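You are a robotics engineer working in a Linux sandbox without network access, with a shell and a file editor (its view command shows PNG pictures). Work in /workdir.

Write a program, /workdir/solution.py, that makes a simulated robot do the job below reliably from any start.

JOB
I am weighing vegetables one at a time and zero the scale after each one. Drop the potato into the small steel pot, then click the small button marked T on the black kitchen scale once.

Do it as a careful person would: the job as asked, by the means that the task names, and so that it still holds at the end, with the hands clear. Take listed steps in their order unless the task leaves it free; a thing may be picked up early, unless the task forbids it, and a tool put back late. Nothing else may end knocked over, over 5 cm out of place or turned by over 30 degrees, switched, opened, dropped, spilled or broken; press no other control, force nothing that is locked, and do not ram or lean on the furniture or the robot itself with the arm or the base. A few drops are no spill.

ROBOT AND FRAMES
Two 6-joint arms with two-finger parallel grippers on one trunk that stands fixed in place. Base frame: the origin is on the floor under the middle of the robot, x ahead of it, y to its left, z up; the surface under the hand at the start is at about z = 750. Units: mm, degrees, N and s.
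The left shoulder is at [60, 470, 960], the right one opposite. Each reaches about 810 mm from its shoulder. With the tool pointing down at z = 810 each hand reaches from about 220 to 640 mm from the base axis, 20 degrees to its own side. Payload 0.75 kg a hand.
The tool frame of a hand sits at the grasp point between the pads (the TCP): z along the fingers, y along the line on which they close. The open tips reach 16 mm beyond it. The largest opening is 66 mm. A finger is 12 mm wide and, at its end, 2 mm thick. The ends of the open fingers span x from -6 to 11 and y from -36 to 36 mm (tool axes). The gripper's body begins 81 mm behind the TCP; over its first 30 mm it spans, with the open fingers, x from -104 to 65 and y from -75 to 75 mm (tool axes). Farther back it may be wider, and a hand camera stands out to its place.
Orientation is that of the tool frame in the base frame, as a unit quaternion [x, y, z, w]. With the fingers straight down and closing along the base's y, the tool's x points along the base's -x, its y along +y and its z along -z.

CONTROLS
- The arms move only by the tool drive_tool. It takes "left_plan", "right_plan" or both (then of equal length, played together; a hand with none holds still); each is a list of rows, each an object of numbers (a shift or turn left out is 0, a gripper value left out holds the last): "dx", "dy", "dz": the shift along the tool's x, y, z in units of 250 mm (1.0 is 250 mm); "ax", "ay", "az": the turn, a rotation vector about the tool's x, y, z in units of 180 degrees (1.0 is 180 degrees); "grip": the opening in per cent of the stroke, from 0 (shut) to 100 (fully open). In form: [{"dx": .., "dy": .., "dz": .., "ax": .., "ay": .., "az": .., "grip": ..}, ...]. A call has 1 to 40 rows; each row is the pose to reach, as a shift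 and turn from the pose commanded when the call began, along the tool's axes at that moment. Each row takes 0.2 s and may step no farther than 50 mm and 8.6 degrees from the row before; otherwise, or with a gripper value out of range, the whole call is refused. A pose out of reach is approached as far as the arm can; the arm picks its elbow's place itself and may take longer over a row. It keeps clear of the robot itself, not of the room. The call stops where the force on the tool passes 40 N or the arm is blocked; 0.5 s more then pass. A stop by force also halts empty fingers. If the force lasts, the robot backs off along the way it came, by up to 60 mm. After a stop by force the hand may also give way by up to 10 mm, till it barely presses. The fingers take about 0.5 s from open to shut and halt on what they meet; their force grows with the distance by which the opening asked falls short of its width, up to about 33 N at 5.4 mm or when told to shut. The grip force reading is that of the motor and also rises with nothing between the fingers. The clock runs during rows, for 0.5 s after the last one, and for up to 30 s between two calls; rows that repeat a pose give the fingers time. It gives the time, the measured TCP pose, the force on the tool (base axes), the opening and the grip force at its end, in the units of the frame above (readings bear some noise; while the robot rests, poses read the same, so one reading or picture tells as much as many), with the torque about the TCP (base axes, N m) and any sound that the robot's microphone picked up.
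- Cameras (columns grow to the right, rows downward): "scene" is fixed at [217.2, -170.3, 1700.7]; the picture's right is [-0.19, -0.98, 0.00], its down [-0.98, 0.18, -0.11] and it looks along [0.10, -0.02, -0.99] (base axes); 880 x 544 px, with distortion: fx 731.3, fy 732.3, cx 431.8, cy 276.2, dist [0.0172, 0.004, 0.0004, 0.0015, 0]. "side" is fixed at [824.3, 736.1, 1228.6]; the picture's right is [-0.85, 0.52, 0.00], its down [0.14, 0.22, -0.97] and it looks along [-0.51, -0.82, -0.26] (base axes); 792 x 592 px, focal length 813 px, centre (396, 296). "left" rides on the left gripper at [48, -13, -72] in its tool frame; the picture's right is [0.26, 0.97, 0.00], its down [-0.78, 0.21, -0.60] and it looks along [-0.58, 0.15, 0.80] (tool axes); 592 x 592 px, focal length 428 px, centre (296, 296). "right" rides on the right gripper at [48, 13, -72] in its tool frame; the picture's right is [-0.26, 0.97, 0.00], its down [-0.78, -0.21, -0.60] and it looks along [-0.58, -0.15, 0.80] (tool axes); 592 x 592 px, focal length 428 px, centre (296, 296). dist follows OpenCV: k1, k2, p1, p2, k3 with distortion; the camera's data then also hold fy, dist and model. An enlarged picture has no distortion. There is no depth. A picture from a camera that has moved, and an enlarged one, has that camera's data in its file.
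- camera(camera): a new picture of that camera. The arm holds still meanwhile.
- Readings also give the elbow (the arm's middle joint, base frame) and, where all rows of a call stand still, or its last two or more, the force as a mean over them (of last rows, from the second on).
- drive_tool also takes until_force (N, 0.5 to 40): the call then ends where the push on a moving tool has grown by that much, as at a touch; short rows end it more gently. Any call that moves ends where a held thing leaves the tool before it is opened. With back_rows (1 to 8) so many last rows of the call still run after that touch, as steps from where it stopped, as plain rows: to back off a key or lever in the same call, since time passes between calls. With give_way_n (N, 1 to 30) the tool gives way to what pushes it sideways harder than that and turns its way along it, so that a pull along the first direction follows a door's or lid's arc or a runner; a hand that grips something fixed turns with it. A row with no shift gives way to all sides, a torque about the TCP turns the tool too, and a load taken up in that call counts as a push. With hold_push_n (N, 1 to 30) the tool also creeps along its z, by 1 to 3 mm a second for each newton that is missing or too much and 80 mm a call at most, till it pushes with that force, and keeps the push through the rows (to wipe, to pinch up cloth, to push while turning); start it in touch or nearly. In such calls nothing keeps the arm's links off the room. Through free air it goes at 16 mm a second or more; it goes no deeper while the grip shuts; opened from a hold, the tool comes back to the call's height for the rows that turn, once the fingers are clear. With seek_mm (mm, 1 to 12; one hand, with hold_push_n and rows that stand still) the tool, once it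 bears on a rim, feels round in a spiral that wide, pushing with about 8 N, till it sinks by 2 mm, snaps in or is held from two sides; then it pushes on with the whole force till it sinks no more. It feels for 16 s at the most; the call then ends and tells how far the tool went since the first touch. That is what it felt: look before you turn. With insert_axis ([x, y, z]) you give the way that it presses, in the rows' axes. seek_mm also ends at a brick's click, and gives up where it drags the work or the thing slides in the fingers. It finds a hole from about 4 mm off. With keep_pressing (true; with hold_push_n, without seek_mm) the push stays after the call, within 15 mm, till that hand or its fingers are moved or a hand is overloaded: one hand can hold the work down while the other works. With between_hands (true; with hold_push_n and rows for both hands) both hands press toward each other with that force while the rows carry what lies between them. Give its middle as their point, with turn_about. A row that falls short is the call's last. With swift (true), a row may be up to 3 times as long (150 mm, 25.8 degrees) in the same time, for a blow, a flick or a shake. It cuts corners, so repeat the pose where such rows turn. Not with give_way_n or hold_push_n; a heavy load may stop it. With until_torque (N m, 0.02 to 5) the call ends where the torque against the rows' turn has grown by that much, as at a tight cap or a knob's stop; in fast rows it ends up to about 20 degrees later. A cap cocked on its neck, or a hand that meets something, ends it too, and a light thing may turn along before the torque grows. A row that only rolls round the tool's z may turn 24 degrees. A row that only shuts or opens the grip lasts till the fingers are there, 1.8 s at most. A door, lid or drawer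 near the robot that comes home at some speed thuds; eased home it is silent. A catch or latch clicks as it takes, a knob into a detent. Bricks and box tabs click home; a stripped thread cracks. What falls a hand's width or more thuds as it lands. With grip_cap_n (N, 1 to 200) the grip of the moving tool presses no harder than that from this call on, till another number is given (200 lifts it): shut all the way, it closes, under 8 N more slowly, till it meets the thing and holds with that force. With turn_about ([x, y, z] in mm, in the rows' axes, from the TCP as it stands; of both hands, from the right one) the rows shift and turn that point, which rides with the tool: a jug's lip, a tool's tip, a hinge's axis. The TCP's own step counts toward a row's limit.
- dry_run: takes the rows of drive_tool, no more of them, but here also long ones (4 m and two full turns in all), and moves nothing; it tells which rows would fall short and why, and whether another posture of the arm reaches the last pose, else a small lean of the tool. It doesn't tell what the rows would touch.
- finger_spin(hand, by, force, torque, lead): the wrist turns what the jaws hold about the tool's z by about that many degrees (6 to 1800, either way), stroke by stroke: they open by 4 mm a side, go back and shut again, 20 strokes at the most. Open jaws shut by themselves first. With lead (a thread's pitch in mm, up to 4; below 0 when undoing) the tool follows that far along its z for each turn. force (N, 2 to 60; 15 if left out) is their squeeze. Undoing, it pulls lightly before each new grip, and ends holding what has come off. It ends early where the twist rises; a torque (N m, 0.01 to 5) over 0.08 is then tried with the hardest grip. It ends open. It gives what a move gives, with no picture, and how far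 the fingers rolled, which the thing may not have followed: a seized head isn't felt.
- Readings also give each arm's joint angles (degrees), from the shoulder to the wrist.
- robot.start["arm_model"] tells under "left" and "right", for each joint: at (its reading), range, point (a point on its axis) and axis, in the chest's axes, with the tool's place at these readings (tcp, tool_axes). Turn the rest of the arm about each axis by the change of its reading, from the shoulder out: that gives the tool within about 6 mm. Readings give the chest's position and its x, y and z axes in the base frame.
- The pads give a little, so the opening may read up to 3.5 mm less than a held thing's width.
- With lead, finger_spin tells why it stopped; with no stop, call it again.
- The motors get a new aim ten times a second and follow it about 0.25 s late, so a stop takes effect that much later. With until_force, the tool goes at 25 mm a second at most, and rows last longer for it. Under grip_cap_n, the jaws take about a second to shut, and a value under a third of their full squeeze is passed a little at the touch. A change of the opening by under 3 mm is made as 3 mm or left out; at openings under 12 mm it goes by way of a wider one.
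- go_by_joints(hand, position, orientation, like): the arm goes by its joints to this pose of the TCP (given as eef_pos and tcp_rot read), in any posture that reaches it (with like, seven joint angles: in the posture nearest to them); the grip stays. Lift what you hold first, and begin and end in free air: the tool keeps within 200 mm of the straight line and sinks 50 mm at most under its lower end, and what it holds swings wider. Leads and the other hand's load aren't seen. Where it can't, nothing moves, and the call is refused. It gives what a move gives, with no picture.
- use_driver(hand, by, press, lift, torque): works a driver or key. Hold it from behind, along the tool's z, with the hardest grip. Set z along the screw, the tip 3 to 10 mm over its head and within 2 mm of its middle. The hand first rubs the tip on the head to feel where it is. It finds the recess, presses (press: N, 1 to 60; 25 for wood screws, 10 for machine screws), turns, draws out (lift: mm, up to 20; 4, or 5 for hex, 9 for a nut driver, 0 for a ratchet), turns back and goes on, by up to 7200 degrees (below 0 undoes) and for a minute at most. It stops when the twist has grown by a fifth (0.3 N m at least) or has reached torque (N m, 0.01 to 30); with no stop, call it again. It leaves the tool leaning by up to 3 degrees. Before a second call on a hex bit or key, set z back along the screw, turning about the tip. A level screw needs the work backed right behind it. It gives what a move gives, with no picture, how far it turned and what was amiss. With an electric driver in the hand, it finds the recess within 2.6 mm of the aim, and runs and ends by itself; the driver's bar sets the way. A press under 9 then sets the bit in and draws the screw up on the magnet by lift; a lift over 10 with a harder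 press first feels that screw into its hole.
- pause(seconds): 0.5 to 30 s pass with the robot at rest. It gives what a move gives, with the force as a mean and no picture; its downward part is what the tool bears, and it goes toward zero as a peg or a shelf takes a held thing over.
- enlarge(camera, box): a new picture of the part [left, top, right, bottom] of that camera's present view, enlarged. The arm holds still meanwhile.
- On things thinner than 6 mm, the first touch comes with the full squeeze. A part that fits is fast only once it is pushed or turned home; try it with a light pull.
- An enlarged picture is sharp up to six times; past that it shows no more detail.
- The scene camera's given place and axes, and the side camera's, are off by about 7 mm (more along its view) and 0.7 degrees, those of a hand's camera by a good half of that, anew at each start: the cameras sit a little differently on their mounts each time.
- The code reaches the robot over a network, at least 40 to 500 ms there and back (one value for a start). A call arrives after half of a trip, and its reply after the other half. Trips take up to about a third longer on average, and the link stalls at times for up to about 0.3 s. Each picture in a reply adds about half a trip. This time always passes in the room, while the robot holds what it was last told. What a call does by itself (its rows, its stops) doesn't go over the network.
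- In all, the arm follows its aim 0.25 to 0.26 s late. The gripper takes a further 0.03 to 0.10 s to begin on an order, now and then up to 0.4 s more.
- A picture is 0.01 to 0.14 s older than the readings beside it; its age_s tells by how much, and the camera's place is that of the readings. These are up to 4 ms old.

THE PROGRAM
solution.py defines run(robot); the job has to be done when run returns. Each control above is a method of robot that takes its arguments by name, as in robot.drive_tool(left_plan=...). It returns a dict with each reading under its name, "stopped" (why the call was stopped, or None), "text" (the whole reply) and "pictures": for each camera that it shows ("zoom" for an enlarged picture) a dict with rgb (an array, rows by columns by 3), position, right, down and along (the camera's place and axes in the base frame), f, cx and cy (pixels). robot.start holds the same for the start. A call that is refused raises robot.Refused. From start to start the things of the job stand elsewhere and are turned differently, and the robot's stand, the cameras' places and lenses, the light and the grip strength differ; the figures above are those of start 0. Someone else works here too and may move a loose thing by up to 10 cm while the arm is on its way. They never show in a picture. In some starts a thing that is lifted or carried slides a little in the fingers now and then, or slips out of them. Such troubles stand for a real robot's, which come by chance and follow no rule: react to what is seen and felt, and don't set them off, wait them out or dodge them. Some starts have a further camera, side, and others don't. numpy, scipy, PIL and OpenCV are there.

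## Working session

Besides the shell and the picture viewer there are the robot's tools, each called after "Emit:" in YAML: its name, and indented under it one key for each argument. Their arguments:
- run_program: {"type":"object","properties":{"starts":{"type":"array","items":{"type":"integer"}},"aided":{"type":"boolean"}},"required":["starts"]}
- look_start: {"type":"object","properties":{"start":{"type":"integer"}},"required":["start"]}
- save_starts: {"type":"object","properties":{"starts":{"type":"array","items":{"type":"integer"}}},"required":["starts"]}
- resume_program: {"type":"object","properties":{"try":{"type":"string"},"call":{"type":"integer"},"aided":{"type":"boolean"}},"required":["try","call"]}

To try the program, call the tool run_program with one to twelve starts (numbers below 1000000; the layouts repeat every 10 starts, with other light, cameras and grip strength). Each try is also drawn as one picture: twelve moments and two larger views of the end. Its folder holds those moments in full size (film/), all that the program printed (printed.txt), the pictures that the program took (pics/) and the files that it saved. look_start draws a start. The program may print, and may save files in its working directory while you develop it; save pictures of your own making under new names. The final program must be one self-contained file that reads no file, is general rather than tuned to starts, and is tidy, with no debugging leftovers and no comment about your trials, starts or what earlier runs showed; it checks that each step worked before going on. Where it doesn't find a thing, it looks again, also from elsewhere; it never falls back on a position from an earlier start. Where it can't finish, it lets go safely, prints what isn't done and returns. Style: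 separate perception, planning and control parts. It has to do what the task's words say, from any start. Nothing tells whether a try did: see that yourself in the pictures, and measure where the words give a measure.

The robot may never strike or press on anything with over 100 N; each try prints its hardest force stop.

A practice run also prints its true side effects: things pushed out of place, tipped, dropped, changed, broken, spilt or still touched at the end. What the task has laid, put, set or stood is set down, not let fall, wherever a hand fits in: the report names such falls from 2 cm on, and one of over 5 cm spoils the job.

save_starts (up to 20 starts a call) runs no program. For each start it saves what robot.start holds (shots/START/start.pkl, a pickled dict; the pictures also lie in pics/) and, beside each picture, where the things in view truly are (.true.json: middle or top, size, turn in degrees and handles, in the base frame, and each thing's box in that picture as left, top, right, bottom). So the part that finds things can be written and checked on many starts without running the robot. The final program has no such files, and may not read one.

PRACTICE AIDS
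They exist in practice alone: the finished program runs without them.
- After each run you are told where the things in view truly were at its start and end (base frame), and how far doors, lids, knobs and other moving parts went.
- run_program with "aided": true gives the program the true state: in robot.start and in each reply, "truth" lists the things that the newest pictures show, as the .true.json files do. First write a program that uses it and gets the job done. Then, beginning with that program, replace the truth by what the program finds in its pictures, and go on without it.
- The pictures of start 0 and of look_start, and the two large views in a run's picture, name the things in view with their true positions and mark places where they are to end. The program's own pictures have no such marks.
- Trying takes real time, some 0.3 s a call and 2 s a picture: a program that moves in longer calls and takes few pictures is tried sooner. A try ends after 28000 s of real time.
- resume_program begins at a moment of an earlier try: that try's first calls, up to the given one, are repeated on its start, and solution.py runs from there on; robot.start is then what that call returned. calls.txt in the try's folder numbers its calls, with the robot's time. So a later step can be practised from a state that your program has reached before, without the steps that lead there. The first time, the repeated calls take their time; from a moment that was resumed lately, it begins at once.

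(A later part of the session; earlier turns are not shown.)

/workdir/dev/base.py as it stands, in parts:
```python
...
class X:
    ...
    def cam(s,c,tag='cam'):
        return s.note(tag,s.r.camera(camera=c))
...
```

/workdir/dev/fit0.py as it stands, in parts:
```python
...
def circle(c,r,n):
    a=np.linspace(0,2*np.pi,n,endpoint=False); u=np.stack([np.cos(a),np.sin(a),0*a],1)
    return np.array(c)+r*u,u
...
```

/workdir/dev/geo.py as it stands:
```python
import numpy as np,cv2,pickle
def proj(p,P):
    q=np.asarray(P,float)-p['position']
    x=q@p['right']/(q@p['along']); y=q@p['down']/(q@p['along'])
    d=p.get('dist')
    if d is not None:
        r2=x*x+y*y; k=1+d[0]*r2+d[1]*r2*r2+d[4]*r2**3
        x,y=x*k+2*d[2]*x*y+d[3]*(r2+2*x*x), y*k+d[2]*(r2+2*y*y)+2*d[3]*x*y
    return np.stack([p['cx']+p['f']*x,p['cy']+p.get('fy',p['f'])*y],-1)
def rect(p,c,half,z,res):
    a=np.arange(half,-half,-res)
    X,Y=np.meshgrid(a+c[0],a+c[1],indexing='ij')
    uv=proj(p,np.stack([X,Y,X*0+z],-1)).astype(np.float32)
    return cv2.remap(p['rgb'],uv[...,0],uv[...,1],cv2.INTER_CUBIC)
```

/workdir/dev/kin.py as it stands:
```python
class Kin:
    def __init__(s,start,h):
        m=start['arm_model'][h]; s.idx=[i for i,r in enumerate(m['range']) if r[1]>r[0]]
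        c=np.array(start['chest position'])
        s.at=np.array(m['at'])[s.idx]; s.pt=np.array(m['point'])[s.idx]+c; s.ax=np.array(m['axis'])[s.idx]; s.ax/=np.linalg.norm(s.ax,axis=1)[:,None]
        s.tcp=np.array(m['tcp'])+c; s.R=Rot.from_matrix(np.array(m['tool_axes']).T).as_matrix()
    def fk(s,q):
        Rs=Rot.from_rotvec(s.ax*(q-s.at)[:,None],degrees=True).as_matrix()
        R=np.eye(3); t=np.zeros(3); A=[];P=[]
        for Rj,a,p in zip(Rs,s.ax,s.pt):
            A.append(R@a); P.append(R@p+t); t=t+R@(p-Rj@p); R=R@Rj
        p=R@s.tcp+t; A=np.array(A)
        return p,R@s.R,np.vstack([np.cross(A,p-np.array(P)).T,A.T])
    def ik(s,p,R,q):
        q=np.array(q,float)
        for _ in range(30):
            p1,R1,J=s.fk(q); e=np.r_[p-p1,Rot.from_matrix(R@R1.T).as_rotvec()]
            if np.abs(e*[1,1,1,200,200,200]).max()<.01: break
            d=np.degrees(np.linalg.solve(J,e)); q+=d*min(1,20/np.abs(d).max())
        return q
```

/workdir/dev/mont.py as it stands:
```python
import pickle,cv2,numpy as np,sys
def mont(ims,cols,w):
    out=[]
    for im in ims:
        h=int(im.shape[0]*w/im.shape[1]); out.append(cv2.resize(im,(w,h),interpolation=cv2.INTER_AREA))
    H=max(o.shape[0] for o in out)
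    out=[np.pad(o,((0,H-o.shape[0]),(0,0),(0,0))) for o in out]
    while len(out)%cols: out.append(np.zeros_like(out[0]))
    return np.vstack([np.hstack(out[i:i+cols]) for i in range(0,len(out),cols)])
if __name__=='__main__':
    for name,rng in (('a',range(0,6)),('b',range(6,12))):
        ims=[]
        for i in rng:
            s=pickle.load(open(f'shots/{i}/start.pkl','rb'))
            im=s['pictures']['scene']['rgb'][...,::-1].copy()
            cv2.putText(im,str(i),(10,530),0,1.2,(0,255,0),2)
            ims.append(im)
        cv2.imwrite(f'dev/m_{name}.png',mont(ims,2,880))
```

```bash
cd /workdir; cat > dev/fr3.py <<'E'
exec(open('dev/base.py').read()); exec(open('dev/kin.py').read())
from scipy.optimize import least_squares
np.set_printoptions(precision=2,suppress=True,linewidth=200)
for st in (0,9,2):
    start,out=pickle.load(open(f'runs/005_start{st}/fr.pkl','rb')); K=Kin(start,'right')
    p0=np.array(start['right_eef_pos']); R0=Rot.from_quat(start['right_tcp_rot']).as_matrix(); q=K.at.copy()
    paths=[];Qm=[]
    for p,R,r in out:
        w=Rot.from_matrix(R0.T@R).as_rotvec(); path=[]
        for t in np.linspace(0,1,9)[1:]:
            q=K.ik(p0+(p-p0)*t,R0@Rot.from_rotvec(w*t).as_matrix(),q); path.append(q)
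        p0,R0=p,R; paths.append(path)
        Qm.append(K.ik(np.array(r['right_eef_pos']),Rot.from_quat(r['right_tcp_rot']).as_matrix(),np.array(r['right_joint angles'])[K.idx]))
        if len(paths)==24: break
    Qm=np.array(Qm)
    def sim(x):
        q=K.at.copy(); o=[]
        for path in paths:
            for c in path: q=np.clip(q,c+x[6:]-x[:6],c+x[6:]+x[:6])
            o.append(q)
        return np.array(o)
    r=least_squares(lambda x:(sim(x)-Qm).ravel(),np.r_[np.full(6,.3),np.zeros(6)],loss='soft_l1',f_scale=.2)
    res=sim(r.x)-Qm
    print(st,'delta',r.x[:6],'bias',r.x[6:],'res',res.std(0))
    print('  cart',np.array([K.fk(a)[0]-K.fk(b)[0] for a,b in zip(sim(r.x),Qm)]).std(0))
    if st==0: print(np.c_[Qm[:,1:3],np.array([p[-1] for p in paths])[:,1:3]-Qm[:,1:3],res[:,1:3]])
E
python3 dev/fr3.py
```

```text
0 delta [0.12 0.92 0.42 0.08 0.28 0.2 ] bias [ 0.16  0.59  0.17 -0.63 -0.08  0.14] res [0.1  0.19 0.35 0.16 0.27 0.23]
  cart [0.72 0.92 1.6 ]
[[16.49 81.42  0.61 -0.91  0.28 -0.32]
 [17.65 83.8   0.29  0.29 -0.04  0.04]
 [17.89 83.84  0.14 -0.16 -0.2  -0.  ]
 [ 5.98 94.71 -1.47  0.17  0.04 -0.08]
 [ 6.03 98.3  -0.56  0.23 -0.   -0.03]
 [ 5.94 98.63 -0.13 -0.32  0.08 -0.35]
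 [ 8.71 88.89  0.48 -0.6   0.15 -0.01]
 [ 9.73 91.43  0.27  0.6  -0.06  0.34]
 [ 9.43 94.86 -1.79  0.5  -0.28  0.25]
 [ 4.7  95.94 -1.36 -0.42  0.15 -0.2 ]
 [ 4.73 98.82 -0.49  0.41  0.12  0.16]
 [ 4.68 98.14  0.2  -0.23  0.17  0.37]
 [ 7.25 92.1   0.38 -0.55  0.05  0.05]
 [ 8.39 94.28  0.18  0.88 -0.15  0.63]
 [ 8.32 95.7   0.07  0.44 -0.09  0.18]
 [26.11 62.49  0.05 -0.35 -0.28  0.24]
 [26.06 66.98  0.16 -0.17 -0.17 -0.42]
 [26.06 67.01 -0.23 -0.12 -0.16 -0.37]
 [14.29 81.73 -1.66  0.32 -0.15  0.07]
 [14.23 85.66 -1.02  0.36 -0.1   0.1 ]
 [14.25 85.75 -1.23  0.35 -0.11  0.09]
 [34.   52.44  0.73 -1.75  0.39 -1.15]
 [34.   56.18  0.47 -0.26  0.39 -0.52]
 [34.09 56.   -0.29  0.15  0.31 -0.11]]
9 delta [0.13 0.83 0.53 0.08 0.23 0.27] bias [ 0.09  0.27  0.1  -0.31  0.01  0.08] res [0.11 0.15 0.21 0.2  0.2  0.17]
  cart [0.54 0.5  1.27]
2 delta [0.12 0.93 0.41 0.09 0.19 0.18] bias [ 0.03  0.42  0.03 -0.24  0.04  0.09] res [0.08 0.2  0.25 0.21 0.16 0.18]
  cart [0.65 0.67 0.98]
```

```bash
cd /workdir; cat > dev/fing.py <<'E'
import sys; sys.path.insert(0,'dev')
from geo import *
from mont import mont
from scipy.spatial.transform import Rotation as Rot
np.set_printoptions(precision=3,suppress=True,linewidth=200)
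ims=[]
for h in ('right','left'):
    A=[];S=[]
    for i in range(20):
        s=pickle.load(open(f'shots/{i}/start.pkl','rb')); p=s['pictures'][h]
        R=Rot.from_quat(s[h+'_tcp_rot']).as_matrix(); t=np.array(s[h+'_eef_pos'])
        A.append([R.T@(p['position']-t),R.T@p['right'],R.T@p['down'],R.T@p['along']]); S.append(p['rgb'])
    print(h,np.mean(A,0),np.std(A,0).max(1))
    S=np.array(S,float); m=(S.max(-1)<70).mean(0)
    ims.append(np.dstack([m*255]*3).astype(np.uint8)[100:420])
L=pickle.load(open('runs/004_start9/log.pkl','rb'))
im=[r for t,r in L if t=='p130' and r['pictures']][0]['pictures']['right']['rgb'][100:420,:,::-1]
ims.append((255*(im/255.)**.6).astype(np.uint8))
im=[r for t,r in L if t=='b80' and r['pictures']][0]['pictures']['right']['rgb'][100:420,:,::-1]
ims.append((255*(im/255.)**.6).astype(np.uint8))
cv2.imwrite('dev/v.png',mont(ims,2,888))
E
python3 dev/fing.py
```

```text
right [[ 48.389  12.72  -71.57 ]
 [ -0.256   0.967   0.   ]
 [ -0.776  -0.205  -0.597]
 [ -0.577  -0.153   0.802]] [0.592 0.002 0.001 0.001]
left [[ 48.314 -12.728 -73.532]
 [  0.256   0.967  -0.   ]
 [ -0.776   0.206  -0.597]
 [ -0.577   0.153   0.803]] [0.531 0.001 0.001 0.001]
```

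View /workdir/dev/v.png

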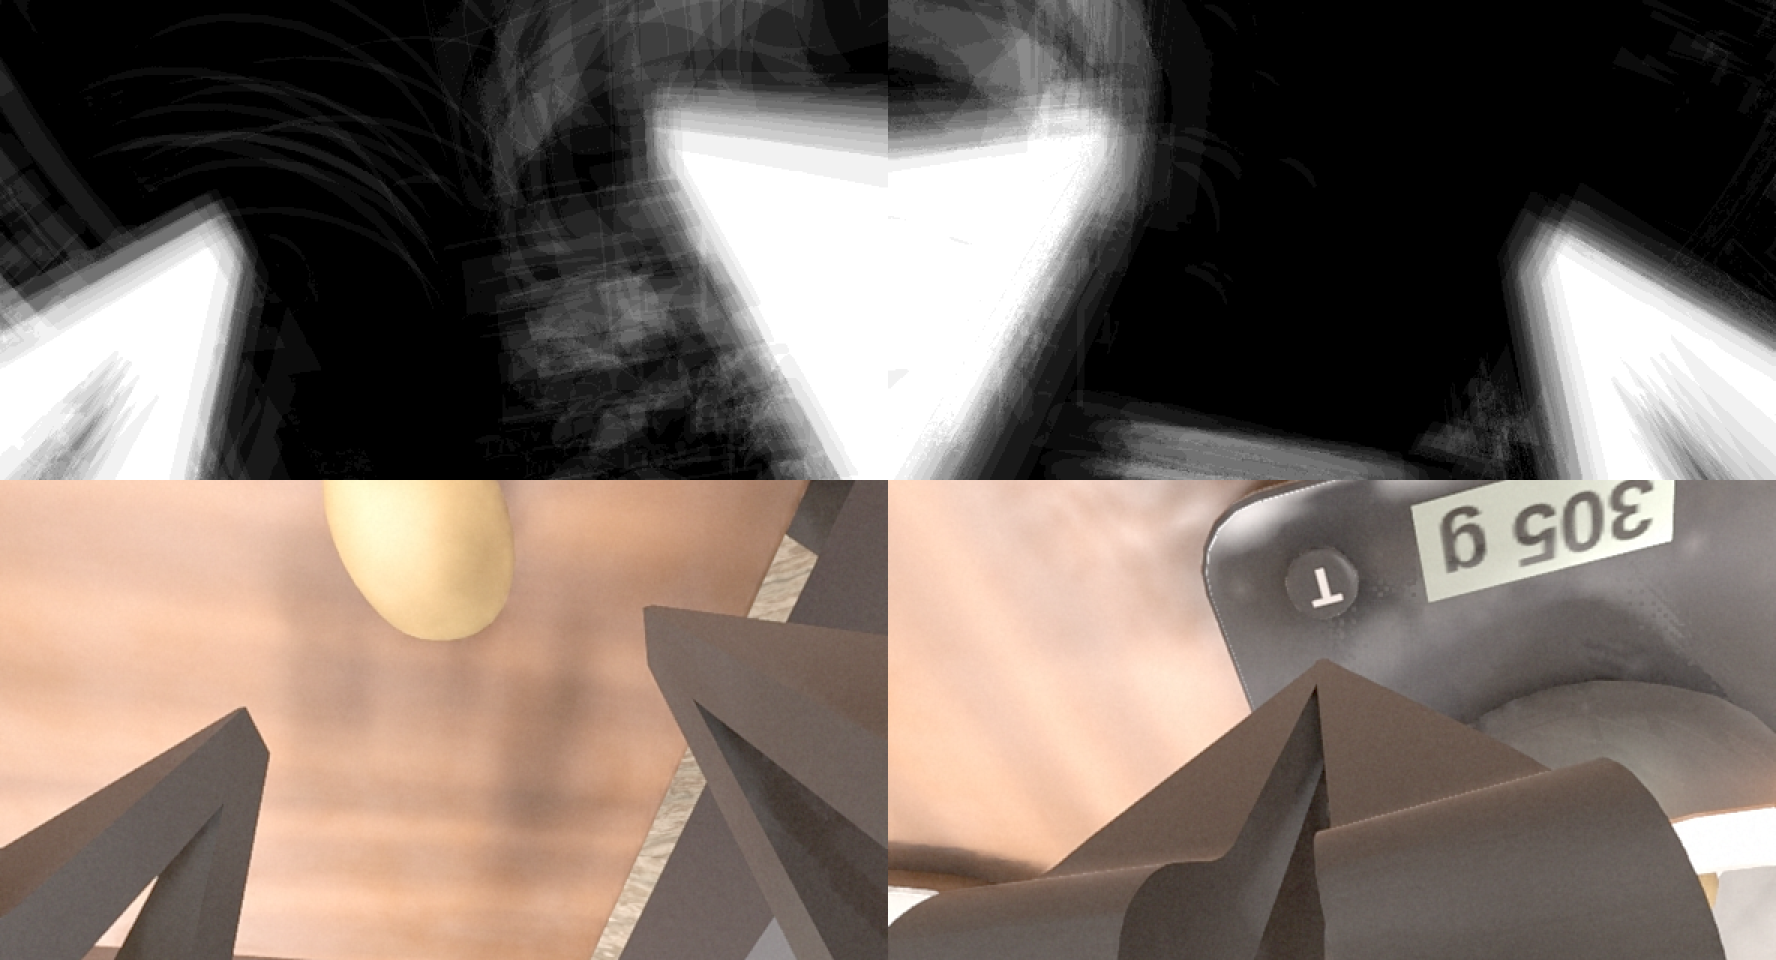

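```bash
cd /workdir; cat > dev/fing2.py <<'E'
import sys; sys.path.insert(0,'dev')
from geo import *
from mont import mont
from scipy.spatial.transform import Rotation as Rot
from scipy.optimize import least_squares
from scipy.ndimage import map_coordinates
np.set_printoptions(precision=2,suppress=True,linewidth=200)
def toolcam(s,h):
    p=s['pictures'][h]; R=Rot.from_quat(s[h+'_tcp_rot']).as_matrix(); t=np.array(s[h+'_eef_pos'])
    return dict(p,position=R.T@(p['position']-t),right=R.T@p['right'],down=R.T@p['down'],along=R.T@p['along'])
def model(m):
    xa,xb,k1,k2,k3,k4,th=m; P=[];T=[]
    for s in (-1,1):
        segs=[([xa+k1*22,33+th+k2*22,-6],[xa,33+th,16],12),([xa,33,16],[xb,33,16],6),([xb,33,16],[xb-k4*30,33+k3*30,-14],14)]
        for a,b,n in segs:
            a=np.array(a)*[1,s,1]; b=np.array(b)*[1,s,1]
            for t in (np.arange(n)+1)/(n+1): P.append(a+(b-a)*t); T.append((b-a)/np.linalg.norm(b-a)*s)
    return np.array(P),np.array(T)
def edges(cam,off,P,T,k):
    uv=proj(cam,P-off); t=proj(cam,P+T*.1-off)-uv; t/=np.linalg.norm(t,axis=1)[:,None]; n=np.stack([-t[:,1],t[:,0]],1)
    s=np.arange(-k,k+.1,.25); S=uv[:,None]+s[None,:,None]*n[:,None]
    prof=map_coordinates(cam['F'],[S[...,1]-.5,S[...,0]-.5],order=1,mode='nearest'); g=prof[:,4:]-prof[:,:-4]
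    j=g.argmax(1); return uv+s[2:-2][j][:,None]*n,n,g.max(1)
cams=[]
for i in range(20):
    s=pickle.load(open(f'shots/{i}/start.pkl','rb'))
    for h in ('left','right'):
        c=toolcam(s,h); c['F']=np.log(cv2.GaussianBlur(c['rgb'].max(2).astype(np.float32),(0,0),1.)+30); cams.append(c)
m=np.array([8,-3,.35,.45,.1,.35,1.5]); P,T=model(m); offs=[]
g=np.arange(-8,8.1,1); G=np.stack(np.meshgrid(g,g,g),-1).reshape(-1,3)
for c in cams:
    uv=proj(c,P); t=proj(c,P+T*.1)-uv; t/=np.linalg.norm(t,axis=1)[:,None]; n=np.stack([-t[:,1],t[:,0]],1)
    U=proj(c,P[None]-G[:,None]); f=lambda S:map_coordinates(c['F'],[S[...,1],S[...,0]],order=1,mode='nearest')
    sc=np.clip(f(U+4*n)-f(U-4*n),-.5,.5).mean(1); offs.append(G[sc.argmax()])
offs=np.array(offs)
for k in (10,6,4,3):
    P,T=model(m); E=[edges(c,o,P,T,k) for c,o in zip(cams,offs)]
    def f(x):
        P,T=model(x[:7]); O=x[7:].reshape(-1,3)
        return np.concatenate([((proj(c,P-o)-e)*n).sum(1)*(g>.04) for c,o,(e,n,g) in zip(cams,O,E)]+[O.ravel()/3])
    r=least_squares(f,np.r_[m,offs.ravel()],loss='soft_l1',max_nfev=15); m=r.x[:7]; offs=r.x[7:].reshape(-1,3)
    print(m,np.median(np.abs(r.fun)))
print(offs[0::2].mean(0),offs[1::2].mean(0),offs.std(0),np.abs(offs).max(0)); print(offs[1::2][[0,2,4,5,9]])
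P,T=model(m); ims=[]
for c,o in list(zip(cams,offs))[:8]:
    im=c['rgb'][...,::-1].copy()
    for u in proj(c,P-o): cv2.circle(im,tuple(np.round(u-.5).astype(int)),1,(0,255,0),-1)
    ims.append(im[100:420])
cv2.imwrite('dev/v.png',mont(ims[:6],3,592))
E
python3 dev/fing2.py
```

```text
[ 8.4  -1.79  0.17  0.69  0.1   0.36  2.75] 0.40889987576098963
[ 8.02 -1.63  0.19  0.45  0.1   0.36  2.74] 0.32675618504782467
[ 8.51 -0.92  0.2   0.43  0.1   0.36  3.18] 0.2845819581709798
[ 8.5  -0.91  0.2   0.43  0.1   0.36  3.22] 0.26724678376139765
[ 0.65 -0.65  0.95] [-0.6   1.05 -0.31] [3.04 2.64 3.57] [ 6.91  7.49 11.3 ]
[[-3.99  0.74  0.6 ]
 [-4.59 -0.46  4.72]
 [-0.37 -0.25  1.91]
 [-2.73 -1.21  6.21]
 [ 4.8   0.62 -5.21]]
```

View /workdir/dev/v.png

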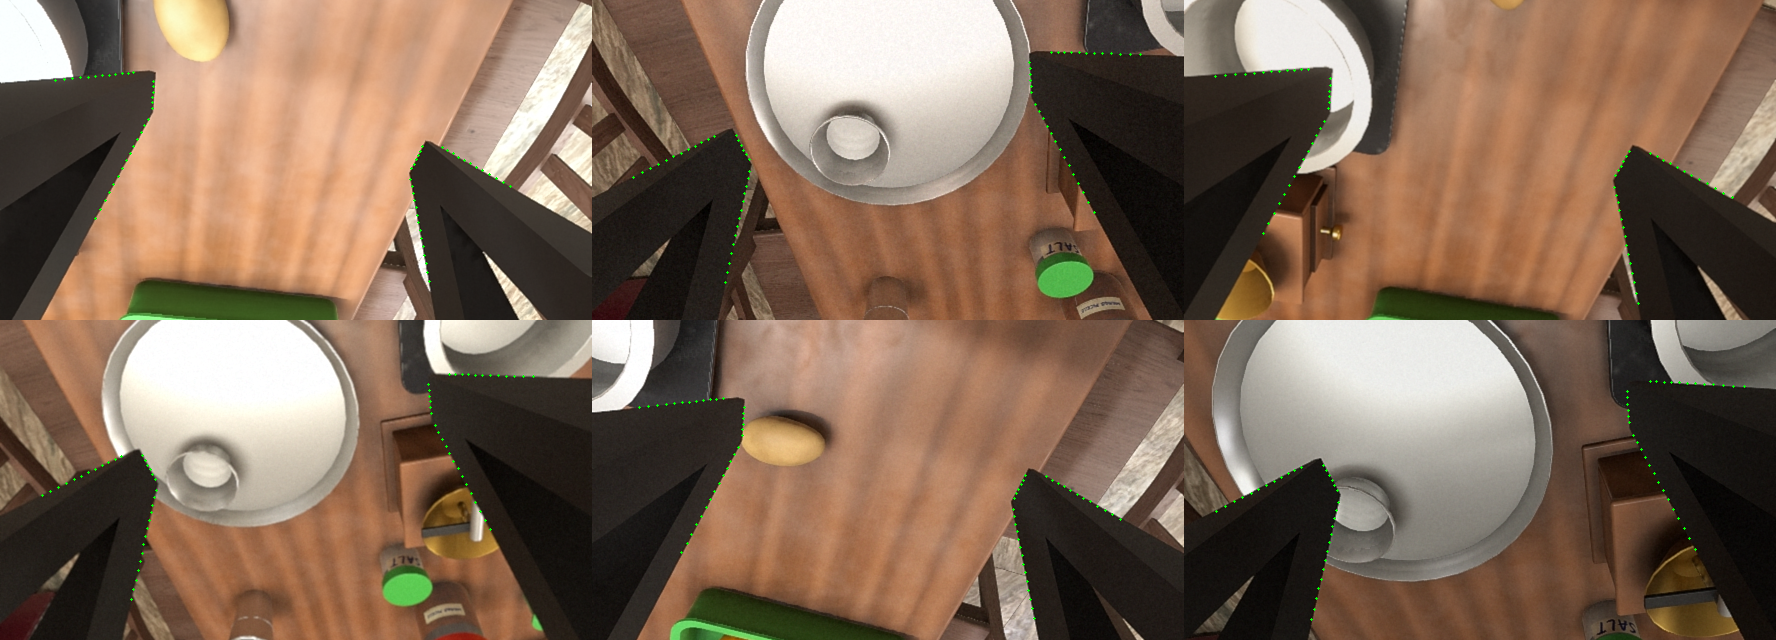

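```bash
cd /workdir; cat > dev/col.py <<'E'
import sys,json; sys.path.insert(0,'dev')
from geo import *
from mont import mont
from scipy.spatial.transform import Rotation as Rot
np.set_printoptions(precision=2,suppress=True,linewidth=200)
def ab(rgb):
    l=np.log(cv2.GaussianBlur(rgb.astype(np.float32),(0,0),1.2)+8); return l[...,0]-l[...,1],l[...,1]-l[...,2]
ims=[]
for cam in ('scene','left'):
  rows=[]
  for i in range(20):
    s=pickle.load(open(f'shots/{i}/start.pkl','rb')); p=s['pictures'][cam]
    T={t['name']:t for t in json.load(open(f'shots/{i}/pics/000_{cam}.true.json'))['things']}
    if 'potato' not in T: continue
    a,b=ab(p['rgb']); y=b-.85*a; l,t,r,bt=T['potato']['box']
    sl=np.s_[max(0,t-25):bt+25,max(0,l-25):r+25]; w=(a[sl]>.15)
    ys=y[sl][w]; hi=y[sl]>np.percentile(ys,85)
    rows.append([np.percentile(ys,5),np.percentile(ys,40),np.percentile(ys,88),np.median(a[sl][hi]),np.median(b[sl][hi]),np.median(a[sl][w&(y[sl]<np.percentile(ys,50))])])
    if i in (0,4,9): ims.append(cv2.applyColorMap(np.clip((y+.2)*250,0,255).astype(np.uint8),cv2.COLORMAP_TURBO))
  print(cam,'y5,y40,y88,a_pot,b_pot,a_table\n',np.min(rows,0),'\n',np.max(rows,0))
ims=ims[:3]
L=pickle.load(open('runs/002_start0/log.pkl','rb')); last={}
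for tag,r in L:
    last.update(r)
    if tag=='zoom' and last['right_opening']>60:
        z=r['pictures']['zoom']; R=Rot.from_quat(last['right_tcp_rot']).as_matrix(); t=np.array(last['right_eef_pos'])
        im=cv2.resize(z['rgb'][...,::-1],None,fx=1,fy=1).copy()
        sh=None
        def box(lo,hi):
            c=np.array([[x,y,zz] for x in (lo[0],hi[0]) for y in (lo[1],hi[1]) for zz in (lo[2],hi[2])]); u=proj(z,t+c@R.T)+off
            for i in range(8):
                for k in (1,2,4):
                    if not i&k: cv2.line(im,tuple(u[i].astype(int)),tuple(u[i|k].astype(int)),(0,255,0),1)
        tips=proj(z,t+np.array([[3.8,-33,16],[3.8,33,16]])@R.T); print(tips)
        off=(np.array([391.5,504]) if len(ims)==3 else np.array([401,515]))-tips.mean(0)
        box((-22,-75,-100),(24,75,-71)); box((-120,-27,-145),(-55,27,-92)); box((38,3,-90),(65,25,-66)); box((-24,-60,-71),(31,60,-36)); box((-2,-36,10),(9,36,16)); box((-35,-35,-230),(35,35,-100))
        ims.append(im)
p=pickle.load(open('shots/0/start.pkl','rb'))['pictures']; im=p['side']['rgb'][...,::-1].copy()
for x in (150,):
    for zz in (770,833):
        u=proj(p['side'],np.array([[x,-600,zz],[x,300,zz]])).astype(int); cv2.line(im,tuple(u[0]),tuple(u[1]),(0,255,0),1)
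ims.append(im)
cv2.imwrite('dev/v.png',mont(ims,3,620))
E
python3 dev/col.py
```

```text
scene y5,y40,y88,a_pot,b_pot,a_table
 [-0.09 -0.07  0.03  0.15  0.33  0.18] 
 [0.02 0.04 0.27 0.26 0.48 0.31]
left y5,y40,y88,a_pot,b_pot,a_table
 [-0.08 -0.06  0.12  0.13  0.37  0.19] 
 [0.01 0.04 0.31 0.27 0.53 0.32]
[[334.29 492.02]
 [469.51 491.61]]
[[410.66 476.18]
 [403.12 510.67]]
```

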